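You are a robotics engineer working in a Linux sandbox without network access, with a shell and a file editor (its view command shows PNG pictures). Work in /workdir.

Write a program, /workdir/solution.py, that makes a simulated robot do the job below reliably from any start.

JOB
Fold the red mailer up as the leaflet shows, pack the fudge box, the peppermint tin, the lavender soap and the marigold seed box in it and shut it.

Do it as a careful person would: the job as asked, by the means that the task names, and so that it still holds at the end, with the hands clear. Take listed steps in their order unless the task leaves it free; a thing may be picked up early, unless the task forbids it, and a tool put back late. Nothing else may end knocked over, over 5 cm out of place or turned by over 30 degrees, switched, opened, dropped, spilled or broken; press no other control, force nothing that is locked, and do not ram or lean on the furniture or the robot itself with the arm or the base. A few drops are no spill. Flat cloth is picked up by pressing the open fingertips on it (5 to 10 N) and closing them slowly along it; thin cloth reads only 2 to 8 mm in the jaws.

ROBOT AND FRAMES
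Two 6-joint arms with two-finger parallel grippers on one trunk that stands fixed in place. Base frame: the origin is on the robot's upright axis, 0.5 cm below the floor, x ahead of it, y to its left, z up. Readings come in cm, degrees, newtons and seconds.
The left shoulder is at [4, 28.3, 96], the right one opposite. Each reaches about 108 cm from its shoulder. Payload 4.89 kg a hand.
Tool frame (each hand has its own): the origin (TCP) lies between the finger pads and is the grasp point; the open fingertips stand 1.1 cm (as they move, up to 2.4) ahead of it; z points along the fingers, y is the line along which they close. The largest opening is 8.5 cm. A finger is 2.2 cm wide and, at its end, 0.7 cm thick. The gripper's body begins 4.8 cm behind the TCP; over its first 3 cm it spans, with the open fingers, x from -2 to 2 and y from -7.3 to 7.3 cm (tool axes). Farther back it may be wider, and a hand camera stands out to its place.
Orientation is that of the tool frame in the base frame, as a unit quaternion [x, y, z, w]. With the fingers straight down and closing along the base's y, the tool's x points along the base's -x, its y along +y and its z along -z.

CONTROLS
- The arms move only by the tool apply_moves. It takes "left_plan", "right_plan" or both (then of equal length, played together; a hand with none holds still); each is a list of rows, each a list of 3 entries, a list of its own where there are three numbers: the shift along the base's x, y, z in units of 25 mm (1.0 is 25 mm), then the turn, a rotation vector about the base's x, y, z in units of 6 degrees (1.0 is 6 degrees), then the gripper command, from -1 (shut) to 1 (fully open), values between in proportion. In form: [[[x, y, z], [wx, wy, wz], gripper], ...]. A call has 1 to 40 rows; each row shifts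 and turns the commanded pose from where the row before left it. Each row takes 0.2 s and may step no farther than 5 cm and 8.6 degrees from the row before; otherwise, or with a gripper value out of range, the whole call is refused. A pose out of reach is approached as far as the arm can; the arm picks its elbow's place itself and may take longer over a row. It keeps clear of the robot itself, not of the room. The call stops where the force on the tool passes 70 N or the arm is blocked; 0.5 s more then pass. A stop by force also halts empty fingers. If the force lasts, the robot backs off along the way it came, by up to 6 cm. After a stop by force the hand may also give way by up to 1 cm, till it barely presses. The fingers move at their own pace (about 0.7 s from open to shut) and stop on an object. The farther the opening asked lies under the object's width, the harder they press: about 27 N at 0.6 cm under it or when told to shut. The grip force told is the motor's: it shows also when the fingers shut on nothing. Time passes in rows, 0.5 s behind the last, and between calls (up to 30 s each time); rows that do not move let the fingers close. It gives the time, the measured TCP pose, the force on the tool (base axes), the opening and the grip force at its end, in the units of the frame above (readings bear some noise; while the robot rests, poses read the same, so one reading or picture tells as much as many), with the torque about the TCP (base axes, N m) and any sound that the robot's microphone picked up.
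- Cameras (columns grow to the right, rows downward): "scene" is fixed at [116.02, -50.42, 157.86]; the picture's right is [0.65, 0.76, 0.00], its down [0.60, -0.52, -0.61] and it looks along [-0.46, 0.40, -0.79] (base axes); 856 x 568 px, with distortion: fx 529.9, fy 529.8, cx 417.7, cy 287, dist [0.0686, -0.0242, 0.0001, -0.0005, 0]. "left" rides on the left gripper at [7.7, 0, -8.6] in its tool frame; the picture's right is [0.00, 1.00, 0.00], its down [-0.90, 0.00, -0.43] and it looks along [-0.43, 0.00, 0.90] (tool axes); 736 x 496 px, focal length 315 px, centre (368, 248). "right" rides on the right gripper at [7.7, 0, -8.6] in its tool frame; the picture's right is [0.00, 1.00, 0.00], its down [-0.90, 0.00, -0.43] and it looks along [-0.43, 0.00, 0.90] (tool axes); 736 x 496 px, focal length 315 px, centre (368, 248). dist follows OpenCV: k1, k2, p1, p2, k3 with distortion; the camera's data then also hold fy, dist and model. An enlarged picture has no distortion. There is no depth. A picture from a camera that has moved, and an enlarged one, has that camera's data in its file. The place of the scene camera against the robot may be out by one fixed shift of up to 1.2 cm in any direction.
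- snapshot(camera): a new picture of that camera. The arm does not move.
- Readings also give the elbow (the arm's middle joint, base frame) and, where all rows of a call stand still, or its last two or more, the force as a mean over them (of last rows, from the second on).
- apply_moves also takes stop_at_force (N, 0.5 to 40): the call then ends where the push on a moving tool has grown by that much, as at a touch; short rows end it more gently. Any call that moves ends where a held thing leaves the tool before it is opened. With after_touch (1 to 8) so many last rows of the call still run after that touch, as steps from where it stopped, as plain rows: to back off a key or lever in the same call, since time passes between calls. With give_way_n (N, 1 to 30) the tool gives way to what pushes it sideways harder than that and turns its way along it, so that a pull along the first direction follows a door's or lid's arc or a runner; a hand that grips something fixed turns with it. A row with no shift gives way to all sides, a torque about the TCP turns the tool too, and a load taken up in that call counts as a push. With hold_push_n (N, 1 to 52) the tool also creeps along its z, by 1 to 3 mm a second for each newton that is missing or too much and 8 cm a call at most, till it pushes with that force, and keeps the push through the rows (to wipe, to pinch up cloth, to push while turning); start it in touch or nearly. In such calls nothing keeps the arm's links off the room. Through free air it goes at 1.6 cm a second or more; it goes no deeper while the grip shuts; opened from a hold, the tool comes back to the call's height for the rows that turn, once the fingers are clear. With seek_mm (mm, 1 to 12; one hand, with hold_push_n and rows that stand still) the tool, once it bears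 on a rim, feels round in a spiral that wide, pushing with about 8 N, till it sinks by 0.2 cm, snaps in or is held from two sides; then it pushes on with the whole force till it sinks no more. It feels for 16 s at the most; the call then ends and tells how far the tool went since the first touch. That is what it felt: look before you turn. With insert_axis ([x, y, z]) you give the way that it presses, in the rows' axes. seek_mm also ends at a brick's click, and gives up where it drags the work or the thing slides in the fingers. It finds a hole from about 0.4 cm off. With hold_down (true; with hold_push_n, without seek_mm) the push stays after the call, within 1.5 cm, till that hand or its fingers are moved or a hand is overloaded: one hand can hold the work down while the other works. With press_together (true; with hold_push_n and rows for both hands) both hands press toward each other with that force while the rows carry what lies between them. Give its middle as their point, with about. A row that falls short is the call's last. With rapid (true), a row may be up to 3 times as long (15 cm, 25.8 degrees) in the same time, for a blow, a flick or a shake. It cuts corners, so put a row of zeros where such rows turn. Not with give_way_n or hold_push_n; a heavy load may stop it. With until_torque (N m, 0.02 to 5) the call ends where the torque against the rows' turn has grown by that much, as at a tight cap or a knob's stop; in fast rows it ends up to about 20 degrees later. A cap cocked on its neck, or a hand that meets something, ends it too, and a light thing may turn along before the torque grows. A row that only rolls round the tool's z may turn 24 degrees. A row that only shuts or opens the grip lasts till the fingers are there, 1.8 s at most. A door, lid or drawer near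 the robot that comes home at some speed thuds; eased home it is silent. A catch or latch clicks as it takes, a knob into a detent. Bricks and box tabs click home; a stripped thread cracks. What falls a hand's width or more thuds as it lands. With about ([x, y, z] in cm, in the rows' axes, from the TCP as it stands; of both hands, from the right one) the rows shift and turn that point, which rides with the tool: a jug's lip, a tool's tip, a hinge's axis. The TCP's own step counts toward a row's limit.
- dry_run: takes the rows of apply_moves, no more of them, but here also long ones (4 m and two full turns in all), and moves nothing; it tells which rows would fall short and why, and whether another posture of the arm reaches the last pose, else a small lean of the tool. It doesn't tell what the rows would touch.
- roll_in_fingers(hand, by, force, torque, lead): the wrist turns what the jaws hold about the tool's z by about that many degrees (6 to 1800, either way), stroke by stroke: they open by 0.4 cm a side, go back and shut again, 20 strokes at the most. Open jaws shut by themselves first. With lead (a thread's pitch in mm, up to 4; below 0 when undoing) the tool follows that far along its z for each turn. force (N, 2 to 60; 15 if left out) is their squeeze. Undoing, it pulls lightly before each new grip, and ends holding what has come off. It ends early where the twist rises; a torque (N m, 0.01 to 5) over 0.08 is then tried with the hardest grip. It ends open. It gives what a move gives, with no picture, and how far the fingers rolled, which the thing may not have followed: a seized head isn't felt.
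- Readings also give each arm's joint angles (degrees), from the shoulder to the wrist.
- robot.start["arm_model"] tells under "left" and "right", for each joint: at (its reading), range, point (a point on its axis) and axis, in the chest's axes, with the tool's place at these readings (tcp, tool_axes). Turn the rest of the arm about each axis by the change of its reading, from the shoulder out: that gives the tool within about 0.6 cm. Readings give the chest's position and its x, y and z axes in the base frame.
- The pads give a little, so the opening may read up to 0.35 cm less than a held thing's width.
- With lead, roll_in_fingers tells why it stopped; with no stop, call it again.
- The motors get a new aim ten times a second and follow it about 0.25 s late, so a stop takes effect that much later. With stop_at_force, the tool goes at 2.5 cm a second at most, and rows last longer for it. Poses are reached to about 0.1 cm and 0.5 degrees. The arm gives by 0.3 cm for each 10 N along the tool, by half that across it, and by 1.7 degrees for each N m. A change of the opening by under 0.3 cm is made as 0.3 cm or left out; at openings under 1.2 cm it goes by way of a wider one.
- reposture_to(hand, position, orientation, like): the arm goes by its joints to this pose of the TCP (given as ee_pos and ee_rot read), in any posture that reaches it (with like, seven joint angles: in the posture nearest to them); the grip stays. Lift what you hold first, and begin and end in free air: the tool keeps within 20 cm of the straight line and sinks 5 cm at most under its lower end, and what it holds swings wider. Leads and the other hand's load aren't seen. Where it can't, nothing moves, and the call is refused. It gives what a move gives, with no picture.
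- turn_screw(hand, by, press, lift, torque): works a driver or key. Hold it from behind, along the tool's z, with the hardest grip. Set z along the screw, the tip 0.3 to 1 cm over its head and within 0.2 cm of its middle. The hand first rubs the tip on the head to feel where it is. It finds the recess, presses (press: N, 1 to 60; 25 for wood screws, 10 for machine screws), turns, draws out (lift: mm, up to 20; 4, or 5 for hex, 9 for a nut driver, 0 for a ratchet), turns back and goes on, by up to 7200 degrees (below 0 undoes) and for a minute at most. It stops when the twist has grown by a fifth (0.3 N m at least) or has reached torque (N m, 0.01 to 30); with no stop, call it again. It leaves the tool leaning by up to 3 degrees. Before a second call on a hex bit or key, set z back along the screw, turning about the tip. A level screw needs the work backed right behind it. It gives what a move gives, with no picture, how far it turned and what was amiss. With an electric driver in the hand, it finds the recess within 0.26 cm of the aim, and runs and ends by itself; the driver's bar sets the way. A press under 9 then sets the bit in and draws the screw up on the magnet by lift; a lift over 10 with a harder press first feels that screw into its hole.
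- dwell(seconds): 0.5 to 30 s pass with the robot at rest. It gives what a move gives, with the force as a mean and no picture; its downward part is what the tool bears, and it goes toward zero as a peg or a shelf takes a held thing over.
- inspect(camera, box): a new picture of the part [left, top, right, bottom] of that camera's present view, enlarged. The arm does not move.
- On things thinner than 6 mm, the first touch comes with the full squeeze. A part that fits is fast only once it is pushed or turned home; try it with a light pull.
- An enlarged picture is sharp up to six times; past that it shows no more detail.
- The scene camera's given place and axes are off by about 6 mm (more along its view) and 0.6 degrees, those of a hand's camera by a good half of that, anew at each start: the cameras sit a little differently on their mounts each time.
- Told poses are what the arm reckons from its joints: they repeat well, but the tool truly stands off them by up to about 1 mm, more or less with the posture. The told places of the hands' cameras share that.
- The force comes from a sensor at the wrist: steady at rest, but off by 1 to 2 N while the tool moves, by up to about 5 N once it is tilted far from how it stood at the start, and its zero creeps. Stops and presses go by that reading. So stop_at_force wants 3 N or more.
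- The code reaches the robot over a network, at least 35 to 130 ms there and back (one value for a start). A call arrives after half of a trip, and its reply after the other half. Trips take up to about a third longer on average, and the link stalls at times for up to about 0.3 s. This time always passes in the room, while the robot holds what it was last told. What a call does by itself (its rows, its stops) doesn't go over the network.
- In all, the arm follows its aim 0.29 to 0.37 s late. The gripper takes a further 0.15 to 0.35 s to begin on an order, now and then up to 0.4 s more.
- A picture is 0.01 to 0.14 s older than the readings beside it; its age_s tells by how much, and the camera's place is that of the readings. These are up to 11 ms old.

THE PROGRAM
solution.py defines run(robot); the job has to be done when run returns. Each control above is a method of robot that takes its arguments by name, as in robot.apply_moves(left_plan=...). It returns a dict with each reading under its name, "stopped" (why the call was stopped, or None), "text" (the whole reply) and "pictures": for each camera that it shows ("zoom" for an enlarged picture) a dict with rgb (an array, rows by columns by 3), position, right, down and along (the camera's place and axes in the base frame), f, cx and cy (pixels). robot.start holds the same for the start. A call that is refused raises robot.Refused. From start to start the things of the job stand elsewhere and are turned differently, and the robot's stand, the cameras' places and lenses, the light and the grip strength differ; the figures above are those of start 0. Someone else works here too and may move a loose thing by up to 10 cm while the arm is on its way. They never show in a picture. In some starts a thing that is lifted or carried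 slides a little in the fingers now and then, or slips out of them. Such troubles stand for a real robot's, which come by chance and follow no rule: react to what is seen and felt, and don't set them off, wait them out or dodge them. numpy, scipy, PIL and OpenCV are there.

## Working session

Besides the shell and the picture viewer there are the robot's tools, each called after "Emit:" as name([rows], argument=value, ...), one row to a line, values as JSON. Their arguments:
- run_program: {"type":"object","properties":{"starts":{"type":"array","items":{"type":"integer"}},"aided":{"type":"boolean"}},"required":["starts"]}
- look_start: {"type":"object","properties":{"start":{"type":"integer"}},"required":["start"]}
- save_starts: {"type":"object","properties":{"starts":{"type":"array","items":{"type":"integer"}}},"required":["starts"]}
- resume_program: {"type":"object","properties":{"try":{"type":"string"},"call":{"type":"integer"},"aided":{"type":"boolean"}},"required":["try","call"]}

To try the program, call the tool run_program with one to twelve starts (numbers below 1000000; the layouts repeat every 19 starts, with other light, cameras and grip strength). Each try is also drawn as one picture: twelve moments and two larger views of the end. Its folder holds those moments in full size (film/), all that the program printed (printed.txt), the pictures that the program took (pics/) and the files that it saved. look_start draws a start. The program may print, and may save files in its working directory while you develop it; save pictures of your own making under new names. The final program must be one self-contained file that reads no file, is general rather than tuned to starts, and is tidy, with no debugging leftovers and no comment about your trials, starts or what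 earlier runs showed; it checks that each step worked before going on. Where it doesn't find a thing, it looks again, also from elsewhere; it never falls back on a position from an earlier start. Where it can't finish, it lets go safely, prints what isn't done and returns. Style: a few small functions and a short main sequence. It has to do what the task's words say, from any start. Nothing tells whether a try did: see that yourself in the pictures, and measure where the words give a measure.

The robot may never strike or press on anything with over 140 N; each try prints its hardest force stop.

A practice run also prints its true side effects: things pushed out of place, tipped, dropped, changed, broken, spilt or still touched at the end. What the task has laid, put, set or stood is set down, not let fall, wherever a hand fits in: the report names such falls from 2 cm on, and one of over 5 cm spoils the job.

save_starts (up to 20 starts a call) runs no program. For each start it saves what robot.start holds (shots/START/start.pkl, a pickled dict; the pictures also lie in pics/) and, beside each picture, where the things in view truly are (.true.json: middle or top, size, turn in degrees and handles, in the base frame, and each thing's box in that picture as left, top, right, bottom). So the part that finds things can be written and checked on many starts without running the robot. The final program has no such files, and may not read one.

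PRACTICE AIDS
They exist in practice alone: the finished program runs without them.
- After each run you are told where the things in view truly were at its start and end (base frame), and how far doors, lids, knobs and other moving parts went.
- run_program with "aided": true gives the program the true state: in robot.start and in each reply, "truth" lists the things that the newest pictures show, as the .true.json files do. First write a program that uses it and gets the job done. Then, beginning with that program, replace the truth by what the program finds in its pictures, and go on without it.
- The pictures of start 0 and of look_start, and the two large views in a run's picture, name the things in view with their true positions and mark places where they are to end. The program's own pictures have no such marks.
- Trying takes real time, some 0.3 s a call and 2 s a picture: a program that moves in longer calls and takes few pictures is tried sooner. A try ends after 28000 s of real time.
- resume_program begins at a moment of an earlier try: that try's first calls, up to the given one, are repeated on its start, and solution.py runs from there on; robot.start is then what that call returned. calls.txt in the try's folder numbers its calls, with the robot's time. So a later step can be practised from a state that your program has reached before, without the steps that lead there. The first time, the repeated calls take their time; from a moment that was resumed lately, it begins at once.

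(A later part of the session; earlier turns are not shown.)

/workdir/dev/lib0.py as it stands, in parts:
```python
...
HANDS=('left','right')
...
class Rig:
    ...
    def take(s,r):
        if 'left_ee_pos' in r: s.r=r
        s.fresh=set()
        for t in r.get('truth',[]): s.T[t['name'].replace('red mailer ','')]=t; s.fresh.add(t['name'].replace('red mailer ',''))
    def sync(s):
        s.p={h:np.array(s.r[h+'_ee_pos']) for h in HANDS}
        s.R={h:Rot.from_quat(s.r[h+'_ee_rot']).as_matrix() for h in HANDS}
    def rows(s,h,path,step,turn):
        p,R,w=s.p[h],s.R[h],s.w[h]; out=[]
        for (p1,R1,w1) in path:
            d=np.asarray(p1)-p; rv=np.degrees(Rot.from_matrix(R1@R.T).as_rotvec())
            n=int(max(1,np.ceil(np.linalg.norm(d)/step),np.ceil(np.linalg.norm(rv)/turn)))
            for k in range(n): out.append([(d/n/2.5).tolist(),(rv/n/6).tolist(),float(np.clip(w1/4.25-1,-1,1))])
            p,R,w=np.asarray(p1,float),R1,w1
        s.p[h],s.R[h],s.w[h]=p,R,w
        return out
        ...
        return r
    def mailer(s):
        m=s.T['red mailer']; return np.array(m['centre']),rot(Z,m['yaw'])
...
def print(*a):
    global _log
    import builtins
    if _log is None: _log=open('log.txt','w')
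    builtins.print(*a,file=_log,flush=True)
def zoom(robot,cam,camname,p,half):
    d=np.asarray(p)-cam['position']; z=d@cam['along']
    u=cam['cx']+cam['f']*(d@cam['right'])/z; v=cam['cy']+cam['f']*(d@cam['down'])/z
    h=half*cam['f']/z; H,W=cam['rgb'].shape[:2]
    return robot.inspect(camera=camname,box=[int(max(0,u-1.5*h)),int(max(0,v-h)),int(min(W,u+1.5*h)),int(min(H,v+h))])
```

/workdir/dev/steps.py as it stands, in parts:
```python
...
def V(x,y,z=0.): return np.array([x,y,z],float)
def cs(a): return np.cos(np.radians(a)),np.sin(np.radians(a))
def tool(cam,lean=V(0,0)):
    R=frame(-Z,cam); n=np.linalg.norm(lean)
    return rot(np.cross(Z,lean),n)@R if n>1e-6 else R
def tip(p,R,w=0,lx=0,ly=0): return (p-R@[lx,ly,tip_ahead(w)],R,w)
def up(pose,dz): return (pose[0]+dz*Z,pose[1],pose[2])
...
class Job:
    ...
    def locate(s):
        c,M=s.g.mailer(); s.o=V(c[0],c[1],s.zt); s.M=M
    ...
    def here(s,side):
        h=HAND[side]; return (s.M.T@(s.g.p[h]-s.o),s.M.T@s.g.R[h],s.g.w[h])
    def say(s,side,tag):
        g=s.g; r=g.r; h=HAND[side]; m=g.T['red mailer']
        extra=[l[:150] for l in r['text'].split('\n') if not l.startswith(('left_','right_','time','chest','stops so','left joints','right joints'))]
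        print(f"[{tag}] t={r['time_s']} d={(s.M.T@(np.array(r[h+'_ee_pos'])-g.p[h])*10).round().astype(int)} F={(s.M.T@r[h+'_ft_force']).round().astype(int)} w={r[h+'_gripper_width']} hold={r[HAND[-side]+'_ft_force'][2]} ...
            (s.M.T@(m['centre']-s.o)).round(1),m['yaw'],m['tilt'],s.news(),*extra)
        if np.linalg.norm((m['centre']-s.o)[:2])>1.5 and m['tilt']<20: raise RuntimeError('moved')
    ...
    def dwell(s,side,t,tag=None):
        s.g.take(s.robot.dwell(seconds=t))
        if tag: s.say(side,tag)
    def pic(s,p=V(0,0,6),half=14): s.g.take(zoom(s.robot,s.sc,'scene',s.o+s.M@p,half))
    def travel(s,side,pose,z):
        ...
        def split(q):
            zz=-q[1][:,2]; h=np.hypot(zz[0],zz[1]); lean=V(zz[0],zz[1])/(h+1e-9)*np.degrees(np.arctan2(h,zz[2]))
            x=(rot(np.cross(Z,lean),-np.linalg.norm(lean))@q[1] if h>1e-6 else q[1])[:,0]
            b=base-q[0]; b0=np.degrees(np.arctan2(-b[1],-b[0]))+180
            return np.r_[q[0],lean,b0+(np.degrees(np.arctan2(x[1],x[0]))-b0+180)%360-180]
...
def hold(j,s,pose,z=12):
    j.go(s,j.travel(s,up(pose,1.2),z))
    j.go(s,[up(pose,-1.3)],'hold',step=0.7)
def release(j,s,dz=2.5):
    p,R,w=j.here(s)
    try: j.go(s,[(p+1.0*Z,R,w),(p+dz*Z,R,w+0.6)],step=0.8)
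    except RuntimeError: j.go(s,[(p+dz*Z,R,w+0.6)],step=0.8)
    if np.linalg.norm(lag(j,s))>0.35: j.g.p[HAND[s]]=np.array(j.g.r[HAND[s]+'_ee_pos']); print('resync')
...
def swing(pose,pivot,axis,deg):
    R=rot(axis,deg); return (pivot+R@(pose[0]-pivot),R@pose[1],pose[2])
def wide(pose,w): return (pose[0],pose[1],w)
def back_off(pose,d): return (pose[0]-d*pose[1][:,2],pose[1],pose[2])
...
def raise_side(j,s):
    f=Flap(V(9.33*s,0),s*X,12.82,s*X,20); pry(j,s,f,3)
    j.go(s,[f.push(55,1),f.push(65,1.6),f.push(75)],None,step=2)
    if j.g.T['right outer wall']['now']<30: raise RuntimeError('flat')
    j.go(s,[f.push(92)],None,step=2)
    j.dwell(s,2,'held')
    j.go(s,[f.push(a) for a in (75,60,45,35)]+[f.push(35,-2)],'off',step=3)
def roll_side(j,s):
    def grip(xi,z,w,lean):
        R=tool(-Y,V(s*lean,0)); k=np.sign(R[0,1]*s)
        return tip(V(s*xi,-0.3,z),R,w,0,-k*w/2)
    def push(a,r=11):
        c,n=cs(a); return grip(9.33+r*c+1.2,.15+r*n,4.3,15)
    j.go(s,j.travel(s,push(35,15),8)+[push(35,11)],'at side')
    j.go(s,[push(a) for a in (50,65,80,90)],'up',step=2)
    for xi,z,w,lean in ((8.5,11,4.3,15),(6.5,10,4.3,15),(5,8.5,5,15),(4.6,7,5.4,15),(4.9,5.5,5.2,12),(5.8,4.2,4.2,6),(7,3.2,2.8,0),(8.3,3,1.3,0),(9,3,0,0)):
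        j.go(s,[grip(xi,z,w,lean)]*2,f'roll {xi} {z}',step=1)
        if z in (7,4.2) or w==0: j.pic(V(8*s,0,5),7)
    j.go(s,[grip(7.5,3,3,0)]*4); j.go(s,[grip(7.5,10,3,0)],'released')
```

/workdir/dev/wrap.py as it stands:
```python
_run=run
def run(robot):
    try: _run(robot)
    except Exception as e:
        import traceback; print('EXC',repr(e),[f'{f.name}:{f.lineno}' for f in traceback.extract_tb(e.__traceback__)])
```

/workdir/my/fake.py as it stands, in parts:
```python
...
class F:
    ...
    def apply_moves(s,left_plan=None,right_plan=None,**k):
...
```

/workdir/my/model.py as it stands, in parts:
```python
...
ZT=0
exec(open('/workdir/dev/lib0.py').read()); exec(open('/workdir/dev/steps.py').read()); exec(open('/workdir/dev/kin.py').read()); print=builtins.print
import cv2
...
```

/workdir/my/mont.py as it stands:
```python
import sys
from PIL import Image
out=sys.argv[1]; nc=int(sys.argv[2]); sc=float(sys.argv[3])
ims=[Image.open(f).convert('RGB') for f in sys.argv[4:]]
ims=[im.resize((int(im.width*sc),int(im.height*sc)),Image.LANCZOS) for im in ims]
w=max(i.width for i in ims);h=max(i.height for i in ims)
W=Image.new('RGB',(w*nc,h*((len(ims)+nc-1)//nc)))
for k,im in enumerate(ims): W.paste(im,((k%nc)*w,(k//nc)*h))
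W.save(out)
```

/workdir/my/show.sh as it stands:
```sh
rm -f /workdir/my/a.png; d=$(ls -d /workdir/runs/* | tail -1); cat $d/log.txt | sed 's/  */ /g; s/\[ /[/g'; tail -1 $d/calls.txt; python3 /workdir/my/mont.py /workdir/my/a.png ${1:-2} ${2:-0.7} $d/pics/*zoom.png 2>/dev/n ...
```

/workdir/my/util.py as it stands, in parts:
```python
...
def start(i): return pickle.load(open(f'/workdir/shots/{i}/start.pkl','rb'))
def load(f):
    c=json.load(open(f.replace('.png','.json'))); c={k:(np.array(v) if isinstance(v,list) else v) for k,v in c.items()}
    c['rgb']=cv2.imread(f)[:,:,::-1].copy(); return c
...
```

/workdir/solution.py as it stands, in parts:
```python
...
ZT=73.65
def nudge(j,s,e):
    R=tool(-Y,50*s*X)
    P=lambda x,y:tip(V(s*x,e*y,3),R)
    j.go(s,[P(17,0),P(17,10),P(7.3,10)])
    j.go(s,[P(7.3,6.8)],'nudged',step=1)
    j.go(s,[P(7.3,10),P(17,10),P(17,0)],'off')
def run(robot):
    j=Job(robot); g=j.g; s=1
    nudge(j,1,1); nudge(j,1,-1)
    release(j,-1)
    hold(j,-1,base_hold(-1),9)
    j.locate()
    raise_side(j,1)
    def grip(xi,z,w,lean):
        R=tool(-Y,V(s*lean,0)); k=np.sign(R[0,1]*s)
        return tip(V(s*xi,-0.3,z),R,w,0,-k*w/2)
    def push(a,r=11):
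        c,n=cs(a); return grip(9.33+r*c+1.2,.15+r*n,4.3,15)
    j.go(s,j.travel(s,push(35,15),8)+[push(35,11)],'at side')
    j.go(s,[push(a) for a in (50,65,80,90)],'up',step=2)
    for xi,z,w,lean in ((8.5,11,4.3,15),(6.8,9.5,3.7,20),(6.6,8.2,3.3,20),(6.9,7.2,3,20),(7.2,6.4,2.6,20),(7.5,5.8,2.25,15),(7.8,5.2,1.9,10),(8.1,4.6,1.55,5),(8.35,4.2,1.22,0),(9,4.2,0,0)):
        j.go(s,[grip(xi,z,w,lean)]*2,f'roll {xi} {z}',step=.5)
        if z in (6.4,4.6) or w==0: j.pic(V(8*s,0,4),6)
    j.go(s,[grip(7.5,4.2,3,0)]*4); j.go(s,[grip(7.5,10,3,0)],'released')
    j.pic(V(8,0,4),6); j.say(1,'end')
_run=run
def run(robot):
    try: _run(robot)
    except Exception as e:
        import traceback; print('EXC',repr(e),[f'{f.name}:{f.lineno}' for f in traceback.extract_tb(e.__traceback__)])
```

```bash
cd /workdir; python3 - <<'EOF'
s=open('dev/lib0.py').read()
a=s.index('    def rows(s'); b=s.index('    def mailer(s)')
s=s[:a]+'''    def poses(s,h,path,step,turn):
        p,R=s.p[h],s.R[h]; out=[]
        for (p1,R1,w1) in path:
            d=np.asarray(p1)-p; rv=Rot.from_matrix(R1@R.T).as_rotvec()
            n=int(max(1,np.ceil(np.linalg.norm(d)/step),np.ceil(np.degrees(np.linalg.norm(rv))/turn)))
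            out+=[(p+d*k/n,Rot.from_rotvec(rv*k/n).as_matrix()@R,w1) for k in range(1,n+1)]
            p,R=np.asarray(p1,float),R1
        return out
    def rows(s,h,poses):
        out=[]
        for p,R,w in poses:
            out.append([((p-s.p[h])/2.5).tolist(),(np.degrees(Rot.from_matrix(R@s.R[h].T).as_rotvec())/6).tolist(),float(np.clip(w/4.25-1,-1,1))])
            s.p[h],s.R[h],s.w[h]=p,R,w
        return out
    def go(s,step=3.5,turn=8,left=None,right=None,**kw):
        plans={h:s.poses(h,pa or [(s.p[h],s.R[h],s.w[h])],step,turn) for h,pa in (('left',left),('right',right))}
        used=[h for h,pa in (('left',left),('right',right)) if pa]
        while plans['left']:
            n=max(map(len,plans.values()))
            plans={h:pl+pl[-1:]*(n-len(pl)) for h,pl in plans.items()}
            r=s.robot.apply_moves(**{h+'_plan':s.rows(h,plans[h][:40]) for h in used},**kw)
            s.take(r)
            if r['stopped']:
                print('STOP',r['stopped'][:70]); s.sync()
                if 'left the tool' in r['stopped']:
                    k=min(int(r['stopped'].split('row ')[1].split()[0]),n-1); used=HANDS
                    plans={h:s.poses(h,pl[k:k+1],min(step,.7),turn)+pl[k+1:] for h,pl in plans.items()}
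                    continue
                if 'stop_at_force' not in kw: raise RuntimeError('stop')
                return r
            if any(np.linalg.norm(s.p[h]-r[h+'_ee_pos'])>2.5 for h in plans): raise RuntimeError('short')
            plans={h:pl[40:] for h,pl in plans.items()}
        return r
'''+s[b:]
open('dev/lib0.py','w').write(s)
EOF
cat > dev/e5.py <<'EOF'
ZT=73.65
def run(robot):
    j=Job(robot); g=j.g; s=1
    j.go(-1,[up(j.here(-1),-1.2)],'repress')
    def grip(xi,z,w,lean):
        R=tool(-Y,V(s*lean,0)); k=np.sign(R[0,1]*s)
        return tip(V(s*xi,-0.3,z),R,w,0,-k*w/2)
    for xi,z,w,lean in ((7.8,5.2,1.9,10),(8.1,4.6,1.55,5),(8.35,4.2,1.22,0),(9,4.2,0,0)):
        j.go(s,[grip(xi,z,w,lean)]*2,f'roll {xi} {z}',step=.5)
        if z in (6.4,4.6) or w==0: j.pic(V(8*s,0,4),6)
    j.go(s,[grip(7.5,4.2,3,0)]*4); j.go(s,[grip(7.5,10,3,0)],'released')
    j.pic(V(8,0,4),6); j.say(1,'end')
EOF
cat dev/lib0.py dev/steps.py dev/e5.py dev/wrap.py > solution.py
```

```text
(no output)
```

Emit:
resume_program(try="027_start55", call=106, aided=true)

```text
start 55: the program ran to its end; ended at 244 s after 11 calls; force stops 0; side effects: gift box is still touched; picture: runs/028_start55/film.png
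truly, at the start (base frame, cm): red mailer middle [54.5, 0.7, 73.8], turned -109.0 degrees; fudge box middle [34.1, -12.2, 74.6], turned 161.0 degrees; red mailer inside top [54.8, 0.6, 74.0], turned -109.0 degrees; peppermint tin middle [37.5, 14.6, 74.5], turned 40.0 degrees; lavender soap middle [94.4, 14.3, 74.7], turned -48.0 degrees; marigold seed box middle [105.2, -10.5, 74.5], turned 95.0 degrees; mailer leaflet middle [72.0, 36.1, 86.9], turned -4.0 degrees; red mailer left inner wall middle [60.8, 19.0, 73.8], turned to 0.0 degrees (shut 90.0, open 0.0); red mailer left wall top middle [59.7, 15.8, 73.8], turned to 0.0 degrees (shut 90.0, open 0.0); red mailer right inner wall middle [48.1, -17.7, 73.8], turned to -0.0 degrees (shut 90.0, open 0.0); red mailer left outer wall middle [58.6, 12.5, 73.8], turned to -0.0 degrees (shut 90.0, open 0.0); red mailer left front ear middle [50.0, 14.4, 73.8], turned to -0.0 degrees (shut 90.0, open 0.0); red mailer right back ear middle [58.9, -13.0, 73.8], turned to 0.0 degrees (shut 90.0, open 0.0); red mailer right wall top middle [49.2, -14.4, 73.8], turned to -0.0 degrees (shut 90.0, open 0.0); red mailer right lid wing middle [67.5, -15.0, 73.8], turned to 0.0 degrees (shut 90.0, open 0.0); red mailer right outer wall middle [50.4, -11.1, 73.8], turned to -0.0 degrees (shut 90.0, open 0.0)
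truly, at the end (base frame, cm): red mailer middle [58.2, -2.2, 73.8], turned -66.0 degrees; fudge box middle [31.3, -6.9, 74.6], turned 159.0 degrees; red mailer inside top [58.6, -2.1, 74.0], turned -66.0 degrees; peppermint tin middle [37.5, 14.6, 74.5], turned 40.0 degrees; red mailer right inner wall middle [62.5, -11.9, 81.1], turned to 41.5 degrees (shut 90.0, open 0.0); red mailer left front ear middle [51.6, 4.7, 76.8], turned to 89.2 degrees (shut 90.0, open 0.0); red mailer front wall middle [53.0, -4.5, 76.9], turned to 89.8 degrees (shut 90.0, open 0.0); red mailer left back ear middle [57.6, 7.6, 77.1], turned to 85.0 degrees (shut 90.0, open 0.0); red mailer back wall middle [63.6, 0.2, 77.0], turned to 84.3 degrees (shut 90.0, open 0.0); red mailer right lid wing middle [68.8, -9.1, 85.6], turned to 0.4 degrees (shut 90.0, open 0.0); red mailer right wall top middle [63.5, -14.3, 79.0], turned to 53.8 degrees (shut 90.0, open 0.0); red mailer left outer wall middle [53.1, 9.2, 73.8], turned to 0.0 degrees (shut 90.0, open 0.0); red mailer right front ear middle [59.0, -11.8, 76.8], turned to 89.4 degrees (shut 90.0, open 0.0); red mailer right back ear middle [65.0, -9.2, 77.1], turned to 87.4 degrees (shut 90.0, open 0.0); red mailer right outer wall middle [62.8, -12.6, 76.3], turned to 50.8 degrees (shut 90.0, open 0.0); red mailer lid middle [64.5, 0.6, 85.5], turned to -1.1 degrees (shut 90.0, open 0.0)
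truly, parts that move: red mailer left inner wall turns from 90 (shut) to 0 (open) degrees: 0 at the start, 0 to 0.4 on the way, 0.4 at the end; red mailer left wall top turns from 90 (shut) to 0 (open) degrees: 0 at the start, -0.4 to 0 on the way, -0.4 at the end; red mailer right inner wall turns from 90 (shut) to 0 (open) degrees: -0 at the start, -0 to 74.4 on the way, 41.5 at the end; red mailer left outer wall turns from 90 (shut) to 0 (open) degrees: -0 at the start, -0 to 0.1 on the way, 0 at the end; red mailer left front ear turns from 90 (shut) to 0 (open) degrees: -0 at the start, -0 to 89.3 on the way, 89.2 at the end; red mailer right back ear turns from 90 (shut) to 0 (open) degrees: 0 at the start, 0 to 90.1 on the way, 87.4 at the end; red mailer right wall top turns from 90 (shut) to 0 (open) degrees: -0 at the start, -0.3 to 93 on the way, 53.8 at the end; red mailer right lid wing turns from 90 (shut) to 0 (open) degrees: 0 at the start, 0 to 1.2 on the way, 0.4 at the end
```

```bash
cd /workdir; bash my/show.sh 2 0.7
```

```text
[repress] t=233.2 d=[0 0 12] F=[-6 -4 28] w=2.59 hold=3.1 [0. 0. 0.1] -66.0 0 bw=84 fw=90 lbe=85 lfe=89 rbe=89 rfe=90 riw=40 row=88 rwt=90
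[roll 7.8 5.2] t=234.3 d=[0 0 1] F=[-2 -3 7] w=1.92 hold=27.4 [0. 0. 0.1] -66.0 0 riw=45 rwt=92
[roll 8.1 4.6] t=235.5 d=[-1 0 2] F=[-4 -1 7] w=1.52 hold=27.5 [0. 0. 0.1] -66.0 0 riw=65
[roll 8.35 4.2] t=237.5 d=[-1 0 4] F=[-6 -1 12] w=1.44 hold=27.3 [0. 0. 0.1] -66.0 0 riw=70
[roll 9 4.2] t=239.1 d=[-1 0 4] F=[-4 -1 13] w=1.41 hold=26.8 [0. 0. 0.1] -66.0 0 riw=74 rwt=90
[released] t=243.5 d=[0 0 -1] F=[0 0 0] w=3.0 hold=27.7 [0. 0.1 0.1] -66.0 0 rbe=87 riw=42 row=51 rwt=54
[end] t=243.5 d=[0 0 -1] F=[0 0 0] w=3.0 hold=27.7 [0. 0.1 0.1] -66.0 0 
117 243.6 s inspect
```

```bash
cd /workdir; cat > dev/e5.py <<'EOF'
ZT=73.65
def run(robot):
    j=Job(robot); g=j.g; s=1
    j.go(-1,[up(j.here(-1),-1.2)],'repress')
    def grip(xi,z,w,lean):
        R=tool(-Y,V(s*lean,0)); k=np.sign(R[0,1]*s)
        return tip(V(s*xi,-0.3,z),R,w,0,-k*w/2)
    for xi,z,w,lean in ((6.6,5,3,0),(6.6,3,3,0),(6.6,1.5,3,0),(7.5,1.5,2,0),(8.3,1.5,1.25,0),(9,1.5,0,0)):
        j.go(s,[grip(xi,z,w,lean)]*2,f'roll {xi} {z}',step=.5)
    j.pic(V(8*s,0,4),6)
    j.go(s,[grip(7.5,1.5,3,0)]*4); j.go(s,[grip(7.5,10,3,0)],'released')
    j.pic(V(8,0,4),6); j.say(1,'end')
EOF
cat dev/lib0.py dev/steps.py dev/e5.py dev/wrap.py > solution.py
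```

```text
(no output)
```

Emit:
resume_program(try="027_start55", call=106, aided=true)

```text
start 55: the program ran to its end; ended at 247 s after 12 calls; force stops 0; side effects: gift box is still touched; picture: runs/029_start55/film.png
truly, at the start (base frame, cm): red mailer middle [54.5, 0.7, 73.8], turned -109.0 degrees; fudge box middle [34.1, -12.2, 74.6], turned 161.0 degrees; red mailer inside top [54.8, 0.6, 74.0], turned -109.0 degrees; peppermint tin middle [37.5, 14.6, 74.5], turned 40.0 degrees; lavender soap middle [94.4, 14.3, 74.7], turned -48.0 degrees; marigold seed box middle [105.2, -10.5, 74.5], turned 95.0 degrees; mailer leaflet middle [72.0, 36.1, 86.9], turned -4.0 degrees; red mailer left inner wall middle [60.8, 19.0, 73.8], turned to 0.0 degrees (shut 90.0, open 0.0); red mailer left wall top middle [59.7, 15.8, 73.8], turned to 0.0 degrees (shut 90.0, open 0.0); red mailer right inner wall middle [48.1, -17.7, 73.8], turned to -0.0 degrees (shut 90.0, open 0.0); red mailer left outer wall middle [58.6, 12.5, 73.8], turned to -0.0 degrees (shut 90.0, open 0.0); red mailer left front ear middle [50.0, 14.4, 73.8], turned to -0.0 degrees (shut 90.0, open 0.0); red mailer right back ear middle [58.9, -13.0, 73.8], turned to 0.0 degrees (shut 90.0, open 0.0); red mailer right wall top middle [49.2, -14.4, 73.8], turned to -0.0 degrees (shut 90.0, open 0.0); red mailer right lid wing middle [67.5, -15.0, 73.8], turned to 0.0 degrees (shut 90.0, open 0.0); red mailer right outer wall middle [50.4, -11.1, 73.8], turned to -0.0 degrees (shut 90.0, open 0.0)
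truly, at the end (base frame, cm): red mailer middle [58.2, -2.3, 73.8], turned -66.0 degrees; fudge box middle [31.3, -6.9, 74.6], turned 159.0 degrees; red mailer inside top [58.5, -2.1, 74.0], turned -66.0 degrees; peppermint tin middle [37.5, 14.6, 74.5], turned 40.0 degrees; red mailer right wall top middle [61.8, -10.5, 80.2], turned to 75.5 degrees (shut 90.0, open 0.0); red mailer left front ear middle [51.6, 4.7, 76.8], turned to 89.2 degrees (shut 90.0, open 0.0); red mailer front wall middle [53.0, -4.5, 76.9], turned to 89.8 degrees (shut 90.0, open 0.0); red mailer left back ear middle [57.6, 7.6, 77.1], turned to 85.0 degrees (shut 90.0, open 0.0); red mailer back wall middle [63.6, 0.2, 77.0], turned to 84.3 degrees (shut 90.0, open 0.0); red mailer right lid wing middle [68.7, -9.1, 85.6], turned to 0.4 degrees (shut 90.0, open 0.0); red mailer right inner wall middle [61.7, -10.2, 77.2], turned to 103.7 degrees (shut 90.0, open 0.0); red mailer right outer wall middle [61.9, -10.8, 77.0], turned to 89.7 degrees (shut 90.0, open 0.0); red mailer left outer wall middle [53.1, 9.2, 73.8], turned to 0.0 degrees (shut 90.0, open 0.0); red mailer right front ear middle [58.9, -11.8, 76.8], turned to 89.5 degrees (shut 90.0, open 0.0); red mailer right back ear middle [65.0, -9.1, 77.1], turned to 89.5 degrees (shut 90.0, open 0.0); red mailer lid middle [64.5, 0.5, 85.5], turned to -1.0 degrees (shut 90.0, open 0.0)
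truly, parts that move: red mailer left inner wall turns from 90 (shut) to 0 (open) degrees: 0 at the start, 0 to 0 on the way, 0 at the end; red mailer left wall top turns from 90 (shut) to 0 (open) degrees: 0 at the start, 0 to 0 on the way, 0 at the end; red mailer right inner wall turns from 90 (shut) to 0 (open) degrees: -0 at the start, -0 to 110.1 on the way, 103.7 at the end; red mailer left outer wall turns from 90 (shut) to 0 (open) degrees: -0 at the start, -0 to -0 on the way, 0 at the end; red mailer left front ear turns from 90 (shut) to 0 (open) degrees: -0 at the start, -0 to 89.2 on the way, 89.2 at the end; red mailer right back ear turns from 90 (shut) to 0 (open) degrees: 0 at the start, 0 to 89.6 on the way, 89.5 at the end; red mailer right wall top turns from 90 (shut) to 0 (open) degrees: -0 at the start, -0 to 92.2 on the way, 75.5 at the end; red mailer right lid wing turns from 90 (shut) to 0 (open) degrees: 0 at the start, 0 to 0.4 on the way, 0.4 at the end
```

```bash
cd /workdir; bash my/show.sh 2 0.7
```

```text
[repress] t=233.2 d=[0 0 12] F=[-6 -4 28] w=2.59 hold=2.5 [0. 0. 0.1] -66.0 0 bw=84 fw=90 lbe=85 lfe=89 rbe=89 rfe=90 riw=40 row=88 rwt=90
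[roll 6.6 5] t=234.7 d=[0 0 0] F=[-1 -1 3] w=3.0 hold=27.7 [0. 0. 0.1] -66.0 0 riw=36
[roll 6.6 3] t=236.5 d=[0 1 0] F=[-1 0 4] w=3.0 hold=27.8 [0. 0. 0.1] -66.0 0 riw=58
[roll 6.6 1.5] t=238.1 d=[0 1 0] F=[-2 0 2] w=3.0 hold=28.0 [0. 0. 0.1] -66.0 0 riw=66 rwt=92
[roll 7.5 1.5] t=240.0 d=[0 0 -1] F=[0 0 1] w=2.07 hold=27.3 [0.1 0.1 0.1] -66.0 0 riw=85 rwt=82
[roll 8.3 1.5] t=241.9 d=[0 0 -1] F=[0 1 2] w=1.07 hold=27.3 [0.1 0.1 0.1] -66.0 0 riw=109 row=90 rwt=69
[roll 9 1.5] t=243.7 d=[1 0 -1] F=[1 2 3] w=0.93 hold=27.5 [0.1 0.1 0.1] -66.0 0 
[released] t=247.3 d=[0 0 -1] F=[-1 0 0] w=3.0 hold=27.1 [0.1 0.1 0.1] -66.0 0 riw=104 rwt=76
[end] t=247.3 d=[0 0 -1] F=[-1 0 0] w=3.0 hold=27.1 [0.1 0.1 0.1] -66.0 0 
118 247.4 s inspect
```

View /workdir/my/a.png

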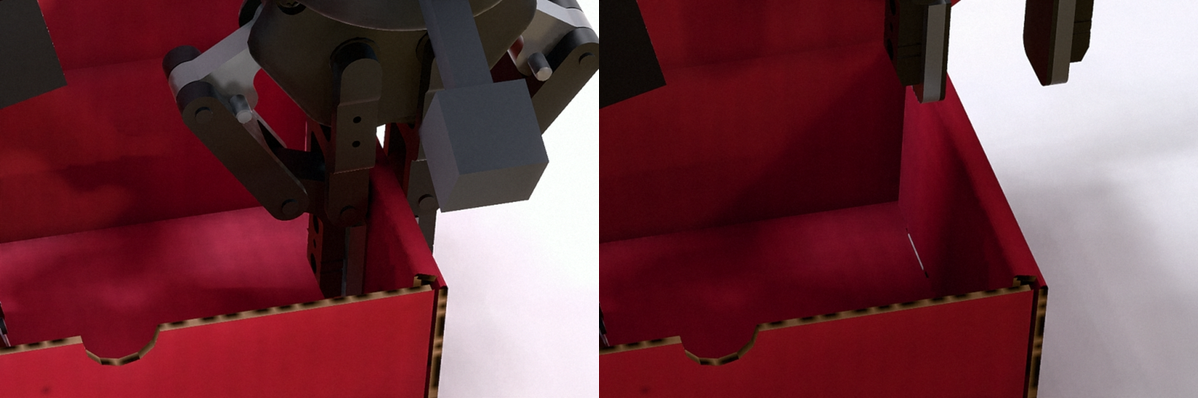

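```bash
cd /workdir; python3 - <<'EOF'
s=open('dev/steps.py').read()
a=s.index('def roll_side')
s=s[:a]+'''def nudge(j,s,e):
    R=tool(-Y,50*s*X)
    P=lambda x,y:tip(V(s*x,e*y,3),R)
    j.go(s,[P(17,0),P(17,10),P(7.3,10)])
    j.go(s,[P(7.3,6.8)],'nudged',step=1)
    j.go(s,[P(7.3,10),P(17,10),P(17,0)],'off')
def roll_side(j,s):
    def grip(xi,z,w,lean):
        R=tool(-Y,V(s*lean,0)); k=np.sign(R[0,1]*s)
        return tip(V(s*xi,-0.3,z),R,w,0,-k*w/2)
    def push(a,r=11):
        c,n=cs(a); return grip(9.33+r*c+1.2,.15+r*n,4.3,15)
    j.go(s,j.travel(s,push(35,15),8)+[push(35,11)],'at side')
    j.go(s,[push(a) for a in (50,65,80,90)],'up',step=2)
    j.go(s,[grip(*a) for a in ((8.5,11,4.3,15),(6.8,9.5,3.7,20),(6.5,8.2,3.4,20),(6.4,7,3.4,15))],'over',step=.8)
    j.go(s,[grip(*a) for a in ((6.4,5,3.4,5),(6.4,1.5,3.4,0))],'down',step=.8)
    j.go(s,[grip(*a) for a in ((7.5,1.5,2.1,0),(8.3,1.5,1.25,0),(9,1.5,0,0))],'shut',step=.3)
    print([l for l in j.g.r['text'].split('\\n') if 'click' in l or 'sound' in l],list(j.g.r))
    j.go(s,[grip(7.5,1.5,3,0)]*2+[grip(7.5,8,3,0)],'released')
def wall_hold(j,s,z=9):
    p=tip(V(9*s,-3,3.5),tool(-Y,-15*Y),0)
    j.go(s,j.travel(s,wide(back_off(p,4.5),3),z)+[wide(p,3)]); j.go(s,[p],'wall hold')
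def wall_release(j,s):
    p=wide(j.here(s),3); j.go(s,[p]); j.go(s,[back_off(p,5)])
def wing(j,s,top=150,z=12.3,r=3.7):
    R=tool(s*X,55*s*X); k=np.sign(R[1,1])
    def pose(a,back):
        c,n=cs(a); y=5.65-r*n+.15*c
        w=min(back-y,6) if a>80 else 5.5
        return tip(V(s*(8.17+r*c+.15*n),y,z),R,w,-1.1,-k*w/2)
    j.go(s,j.travel(s,tip(V(17*s,0,z),R,5.5),z)+[tip(V(17*s,11.5,z),R,5.5),tip(V(12*s,11.5,z-.9),R,5.5)],'behind')
    j.go(s,[pose(a,7.5) for a in (-15,0,20,45,70,90)],'90',step=1.2)
    j.go(s,[pose(110,7.3),pose(125,6.3),pose(top,5.85)],'top',step=.6)
    j.dwell(s,3,'held'); j.pic(V(6*s,4,12),7)
    j.go(s,[pose(125,6.5),pose(105,7.3),pose(85,7.5),pose(60,7.5),tip(V(17*s,3,z),R,5.5)],'off',step=1.2)
'''
open('dev/steps.py','w').write(s)
EOF
cat > dev/e6.py <<'EOF'
ZT=73.65
def run(robot):
    j=Job(robot); g=j.g
    wall_hold(j,1)
    release(j,-1); j.go(-1,[back_off(j.here(-1),7)])
    j.locate()
    raise_side(j,-1)
    roll_side(j,-1)
    j.pic()
    wing(j,-1,160)
    wall_hold(j,-1); wall_release(j,1)
    wing(j,1,140)
    j.pic(V(0,0,10),15); j.say(1,'end')
EOF
cat dev/lib0.py dev/steps.py dev/e6.py dev/wrap.py > solution.py; sed -i "s/if j.g.T\['right outer wall'\]\['now'\]<30: raise RuntimeError('flat')/pass/" solution.py dev/steps.py; python3 my/fake.py 58 -2 -66
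```

```text
calls 38
```

Emit:
resume_program(try="029_start55", call=118, aided=true)

```text
start 55: the program ran to its end; ended at 339 s after 39 calls; force stops 0; side effects: gift box left side is still touched; gift box left inner is still touched; picture: runs/030_start55/film.png
truly, at the start (base frame, cm): red mailer middle [54.5, 0.7, 73.8], turned -109.0 degrees; fudge box middle [34.1, -12.2, 74.6], turned 161.0 degrees; red mailer inside top [54.8, 0.6, 74.0], turned -109.0 degrees; peppermint tin middle [37.5, 14.6, 74.5], turned 40.0 degrees; lavender soap middle [94.4, 14.3, 74.7], turned -48.0 degrees; marigold seed box middle [105.2, -10.5, 74.5], turned 95.0 degrees; mailer leaflet middle [72.0, 36.1, 86.9], turned -4.0 degrees; red mailer left inner wall middle [60.8, 19.0, 73.8], turned to 0.0 degrees (shut 90.0, open 0.0); red mailer left wall top middle [59.7, 15.8, 73.8], turned to 0.0 degrees (shut 90.0, open 0.0); red mailer right inner wall middle [48.1, -17.7, 73.8], turned to -0.0 degrees (shut 90.0, open 0.0); red mailer left outer wall middle [58.6, 12.5, 73.8], turned to -0.0 degrees (shut 90.0, open 0.0); red mailer left front ear middle [50.0, 14.4, 73.8], turned to -0.0 degrees (shut 90.0, open 0.0); red mailer right back ear middle [58.9, -13.0, 73.8], turned to 0.0 degrees (shut 90.0, open 0.0); red mailer right wall top middle [49.2, -14.4, 73.8], turned to -0.0 degrees (shut 90.0, open 0.0); red mailer right lid wing middle [67.5, -15.0, 73.8], turned to 0.0 degrees (shut 90.0, open 0.0); red mailer right outer wall middle [50.4, -11.1, 73.8], turned to -0.0 degrees (shut 90.0, open 0.0)
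truly, at the end (base frame, cm): red mailer middle [58.2, -2.2, 73.8], turned -66.0 degrees; fudge box middle [31.3, -6.9, 74.6], turned 159.0 degrees; red mailer inside top [58.6, -2.1, 74.0], turned -66.0 degrees; peppermint tin middle [37.5, 14.6, 74.5], turned 40.0 degrees; lavender soap middle [94.4, 14.3, 74.7], turned -48.0 degrees; marigold seed box middle [105.2, -10.5, 74.5], turned 95.0 degrees; red mailer left front ear middle [51.7, 4.7, 76.9], turned to 89.5 degrees (shut 90.0, open 0.0); red mailer left wall top middle [54.6, 6.0, 80.2], turned to 78.2 degrees (shut 90.0, open 0.0); red mailer left inner wall middle [54.7, 5.7, 77.2], turned to 102.1 degrees (shut 90.0, open 0.0); red mailer left outer wall middle [54.4, 6.3, 77.0], turned to 89.9 degrees (shut 90.0, open 0.0); red mailer left back ear middle [57.4, 7.3, 76.8], turned to 89.5 degrees (shut 90.0, open 0.0); red mailer front wall middle [53.0, -4.6, 77.0], turned to 89.5 degrees (shut 90.0, open 0.0); red mailer right lid wing middle [64.7, -8.8, 85.6], turned to 78.9 degrees (shut 90.0, open 0.0); red mailer right wall top middle [61.9, -10.5, 80.2], turned to 76.1 degrees (shut 90.0, open 0.0); red mailer back wall middle [63.3, 0.1, 77.0], turned to 90.8 degrees (shut 90.0, open 0.0); red mailer right outer wall middle [62.0, -10.8, 77.0], turned to 89.7 degrees (shut 90.0, open 0.0)
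truly, parts that move: red mailer left inner wall turns from 90 (shut) to 0 (open) degrees: 0 at the start, 0 to 110.3 on the way, 102.1 at the end; red mailer left wall top turns from 90 (shut) to 0 (open) degrees: 0 at the start, -0.4 to 98 on the way, 78.2 at the end; red mailer right inner wall turns from 90 (shut) to 0 (open) degrees: -0 at the start, -0 to 110.1 on the way, 103.1 at the end; red mailer left outer wall turns from 90 (shut) to 0 (open) degrees: -0 at the start, -0 to 90.3 on the way, 89.9 at the end; red mailer left front ear turns from 90 (shut) to 0 (open) degrees: -0 at the start, -0 to 89.9 on the way, 89.5 at the end; red mailer right back ear turns from 90 (shut) to 0 (open) degrees: 0 at the start, 0 to 89.8 on the way, 89.5 at the end; red mailer right wall top turns from 90 (shut) to 0 (open) degrees: -0 at the start, -0 to 92.2 on the way, 76.1 at the end; red mailer right lid wing turns from 90 (shut) to 0 (open) degrees: 0 at the start, 0 to 138.3 on the way, 78.9 at the end
```

```bash
cd /workdir; bash my/show.sh 2 0.7
```

```text
[wall hold] t=251.3 d=[0 0 0] F=[-1 -1 0] w=0.93 hold=24.1 [0. 0. 0.1] -66.0 0 bw=84 fw=90 lbe=85 lfe=89 rbe=90 rfe=90 riw=105 row=90 rwt=76
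resync
 table -0.01 F [-2.9 -0.4 6.4]
 edge -0.23 F [-8. 0.4 0.8]
[pried] t=265.7 d=[-2 0 1] F=[-9 0 0] w=1.29 hold=1.4 [0.4 0.1 0.2] -67.0 0 liw=9 lwt=9
[45] t=267.8 d=[0 0 0] F=[-4 0 0] w=1.29 hold=0.2 [0. 0.1 0.1] -66.0 0 liw=14 low=28 lwt=21
[held] t=274.5 d=[-1 -1 0] F=[-3 -1 -2] w=1.29 hold=0.4 [0. 0. 0.1] -66.0 0 lbe=89 liw=5 low=85 lwt=12
[off] t=277.1 d=[0 -1 0] F=[-2 0 -2] w=1.29 hold=-0.2 [0. 0. 0.1] -66.0 0 liw=1 low=45 lwt=8
[at side] t=281.1 d=[-1 -1 1] F=[-2 0 0] w=4.29 hold=0.1 [0. 0. 0.1] -66.0 0 
[up] t=283.3 d=[-1 -1 1] F=[-2 0 0] w=4.29 hold=-0.3 [0. 0. 0.1] -66.0 0 liw=3 low=83 lwt=10
[over] t=286.3 d=[0 0 2] F=[-1 0 2] w=3.4 hold=-0.1 [0. 0. 0.1] -66.0 0 liw=12 low=89 lwt=69
[down] t=288.7 d=[0 0 1] F=[1 0 3] w=3.37 hold=-0.1 [0. 0. 0.1] -66.0 0 bw=86 lbe=90 liw=57 lwt=98
[shut] t=290.9 d=[0 0 1] F=[-1 -1 0] w=0.93 hold=0.4 [0. 0. 0.1] -66.0 0 liw=110 lwt=70
[] ['stopped', 'text', 'time_s', 'left_ee_pos', 'left_ee_rot', 'left_ft_force', 'left_torque', 'left_gripper_width', 'left_grasp_force', 'left_joint angles', 'left_elbow', 'right_ee_pos', 'right_ee_rot', 'right_ft_force', 'right_torque', 'right_gripper_width', 'right_grasp_force', 'right_joint angles', 'right_elbow', "left joints allow a turn about the tool's z of", 'chest position', 'chest axes', 'truth', 'pictures']
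[released] t=293.1 d=[0 0 1] F=[-1 0 0] w=2.96 hold=0.5 [0. 0. 0.1] -66.0 0 liw=102 lwt=77
[behind] t=298.8 d=[0 1 1] F=[-3 -1 -4] w=5.48 hold=0.5 [0. 0. 0.1] -66.0 0 
[90] t=301.8 d=[-1 1 0] F=[-5 1 -5] w=5.48 hold=0.6 [0. 0. 0.3] -66.0 1 llw=86
[top] t=304.2 d=[-1 0 1] F=[-5 -1 -4] w=1.59 hold=0.3 [0.1 0.1 0.2] -67.0 0 llw=157
[held] t=307.7 d=[-1 0 1] F=[-5 -1 -4] w=1.59 hold=0.5 [0. 0.1 0.2] -67.0 0 
[off] t=311.2 d=[0 0 0] F=[-3 0 -4] w=5.51 hold=0.5 [0. 0. 0.1] -66.0 0 bw=91 llw=90
[wall hold] t=317.4 d=[-1 1 0] F=[-1 0 1] w=0.96 hold=0.6 [0. 0. 0.1] -66.0 0 
[behind] t=326.5 d=[-1 0 1] F=[-3 -2 -1] w=5.48 hold=1.0 [-0.1 0. 0.1] -66.0 0 
[90] t=329.5 d=[0 1 1] F=[-1 -1 -2] w=5.48 hold=1.0 [0. 0. 0.4] -66.0 1 rlw=86
[top] t=331.6 d=[0 1 1] F=[-1 -3 0] w=2.66 hold=0.8 [-0.1 0. 0.2] -66.0 1 rlw=138
[held] t=335.2 d=[0 1 1] F=[-1 -3 0] w=2.63 hold=1.1 [-0.1 0.1 0.2] -66.0 1 
[off] t=338.5 d=[-1 0 0] F=[-4 -2 -1] w=5.51 hold=0.8 [-0.1 0. 0.1] -66.0 0 rlw=79
[end] t=338.5 d=[-1 0 0] F=[-4 -2 -1] w=5.51 hold=0.8 [-0.1 0. 0.1] -66.0 0 
157 338.6 s inspect
```

View /workdir/my/a.png

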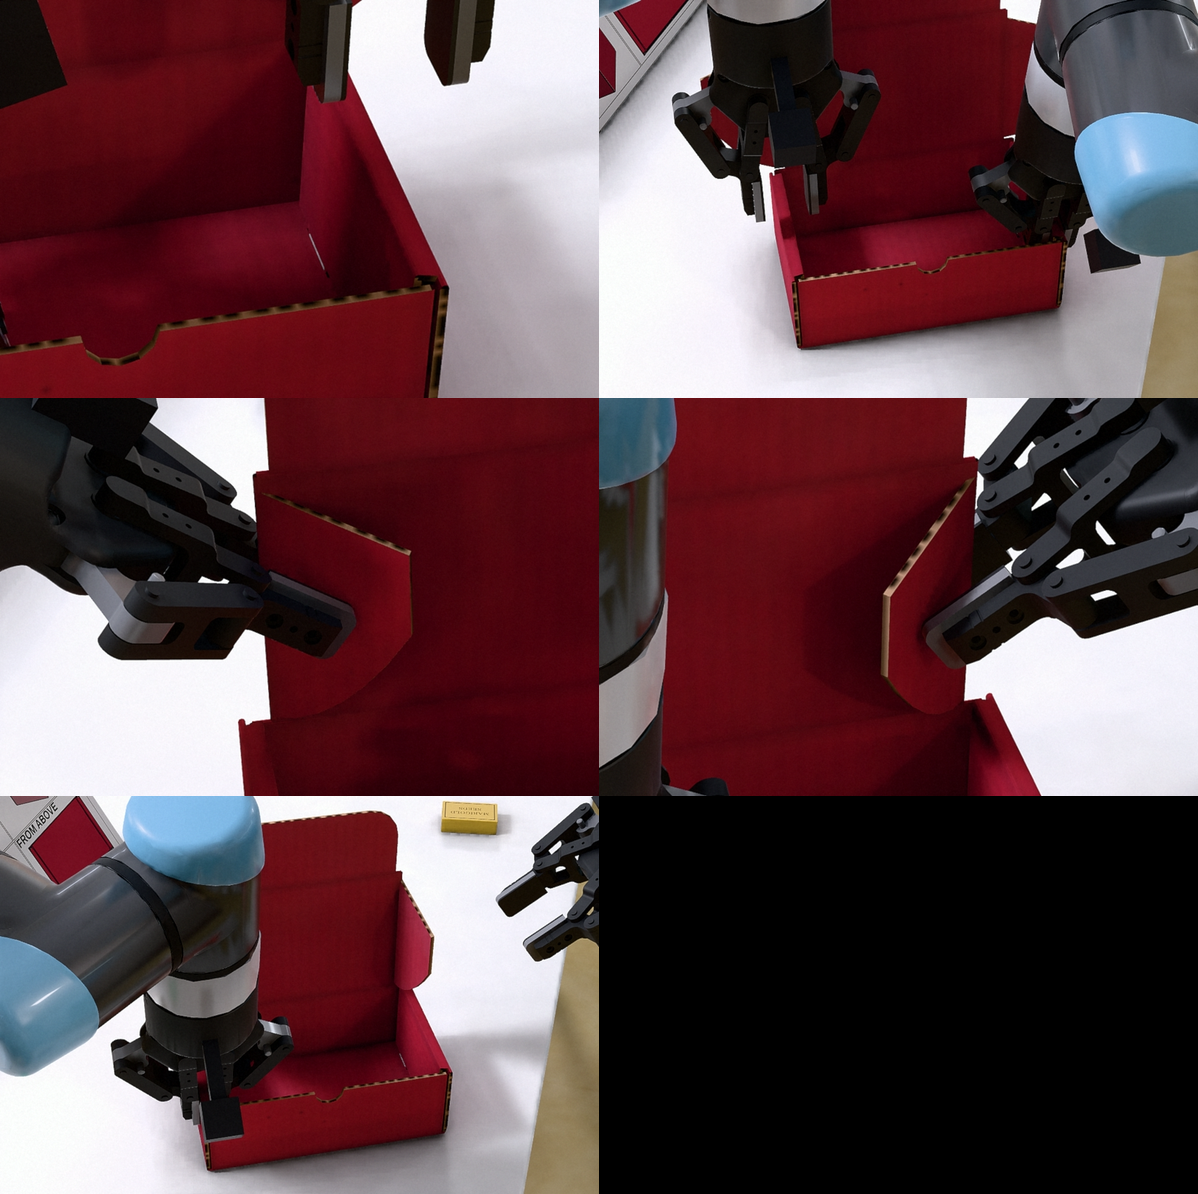

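```bash
cd /workdir; cat >> dev/steps.py <<'EOF'
def top_hold(s,y=0):
    R=tool(-Y,52*s*X); return tip(V(9.1*s,y,6.65),R,1.4,0,-np.sign(R[0,1]*s)*.7)
def yz(a): return V(0,-cs(a)[1],cs(a)[0])
LH=V(0,5.65,6.45)
def crease_tuck(j,s,top=90):
    A=LH+10.97*Z+2*s*X
    def pinch(b,w): return swing(tip(A+2*Z,tool(s*X),0),A,X,b)[:2]+(w,)
    j.go(s,j.travel(s,back_off(pinch(0,7),3),24)+[pinch(0,7)]); j.go(s,[pinch(0,0)],'pinched')
    j.go(s,[pinch(b,0) for b in np.linspace(0,top,13)],'turned'); j.dwell(s,3)
    j.go(s,[pinch(b,0) for b in np.linspace(top,top*.58,7)])
    j.go(s,[pinch(top*.58,3)]); j.go(s,[back_off(pinch(top*.58,3),5)],'let go')
def shut(j,s,x=0,r=3):
    def cup(l,b,extra=0):
        A=LH+10.97*yz(l)+x*X; F=A+r*yz(l+b)+.15*yz(l+b-90); B=A-3*yz(l)+.15*yz(l-90); d=B-F
        lean=min(20,np.degrees(np.arctan2(-d[2],d[1]))); R=tool(s*X,lean*Y); w=np.linalg.norm(d)
        return tip(F,R,w,0,-np.sign(R[1,1])*w/2)
    def press(l,w=6.5):
        R=tool(s*X,-20*Y); return tip(LH+8*yz(l)+.15*yz(l-90)+x*X,R,w,0,np.sign(R[1,1])*w/2)
    j.go(s,j.travel(s,cup(-8,40),23)+[cup(0,52)],'at tuck')
    j.go(s,[cup(l,65) for l in (10,20,30)],'30',step=1.5)
    j.go(s,[cup(l,65) for l in (40,50)],'50',step=1.5); j.pic(V(0,0,8),10)
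    j.go(s,[cup(52,b) for b in (75,85,95,105,112)],'tucked',step=.7,turn=4)
    j.go(s,[cup(60,111),cup(69,106)],'in',step=.7,turn=4); j.pic(V(0,0,8),10)
    j.go(s,[press(70)]*2,'open',turn=4)
    j.go(s,[press(80),press(90)],'90',step=.5)
    j.go(s,[press(94)],'94',step=.5); j.dwell(s,3,'held'); j.pic(V(0,0,5),9)
    j.go(s,[up(press(90),1)],step=.3); j.go(s,[up(press(90),10)],'off'); j.dwell(s,3,'waited')
EOF
cat > dev/e7.py <<'EOF'
ZT=73.65
def run(robot):
    j=Job(robot); g=j.g
    wall_release(j,-1)
    hold(j,-1,top_hold(-1),8)
    crease_tuck(j,1)
    shut(j,1)
    release(j,-1); j.go(-1,[up(j.here(-1),10)])
    j.pic(V(0,0,5),9); j.say(1,'end')
EOF
cat dev/lib0.py dev/steps.py dev/e7.py dev/wrap.py > solution.py; python3 my/fake.py 58 -2 -66; cat > my/show.sh <<'EOF'
rm -f /workdir/my/a.png; d=$(ls -d /workdir/runs/* | tail -1); cat $d/log.txt | sed 's/  */ /g; s/\[ /[/g'; tail -1 $d/calls.txt; python3 /workdir/my/mont.py /workdir/my/a.png ${1:-2} ${2:-0.7} $(ls $d/pics/*zoom.png | tail -${3:-4}) 2>/dev/null
EOF
```

```text
7 ['run:296', 'run:290', 'crease_tuck:266'] gap 10.1 (18, 14) reach 17.7 q6 90 q5 0 q4 109 262 low 1.4
9 ['run:296', 'run:290', 'crease_tuck:267'] gap 10.1 (18, 14) reach 38.3 q6 90 q5 0 q4 200 262 low 1.4
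calls 29
```

```bash
cd /workdir; sed -i 's/crease_tuck(j,1)/crease_tuck(j,1,82)/' dev/e7.py; cat dev/lib0.py dev/steps.py dev/e7.py dev/wrap.py > solution.py; python3 my/fake.py 58 -2 -66; python3 -c "
import pickle
s=pickle.load(open('shots/55/start.pkl','rb'))
m=s['arm_model']['right']; print(m if not isinstance(m,dict) else {k:(v if k!='joints' else [x['range'] for x in v]) for k,v in m.items()})"
```

```text
calls 29
{'at': [-0.15, 4.03, 0.0, 102.85, 106.85, 89.98, -0.27], 'range': [[-170.0, 170.0], [-95.0, 112.0], [0.0, 0.0], [2.0, 164.0], [-66.0, 273.0], [-170.0, 170.0], [-175.0, 175.0]], 'point': [[6.0, -42.0, 0.0], [6.04, -28.2, 0.0], [6.04, -28.2, 0.0], [8.99, -41.31, 42.39], [46.5, -41.41, 31.01], [46.54, -28.71, 31.01], [56.53, -28.73, 21.01]], 'axis': [[0.0, 0.0, 1.0], [0.0027, 1.0, 0.0], [0.0, 0.0, 0.0], [0.0027, 1.0, 0.0], [-0.0027, -1.0, 0.0], [-1.0, 0.0027, 0.0005], [-0.0005, 0.0003, -1.0]], 'slides': [False, False, False, False, False, False, False], 'tcp': [56.52, -28.73, 6.8], 'tool_axes': [[-1.0, -0.0019, 0.0005], [-0.0019, 1.0, 0.0003], [-0.0005, 0.0003, -1.0]]}
```

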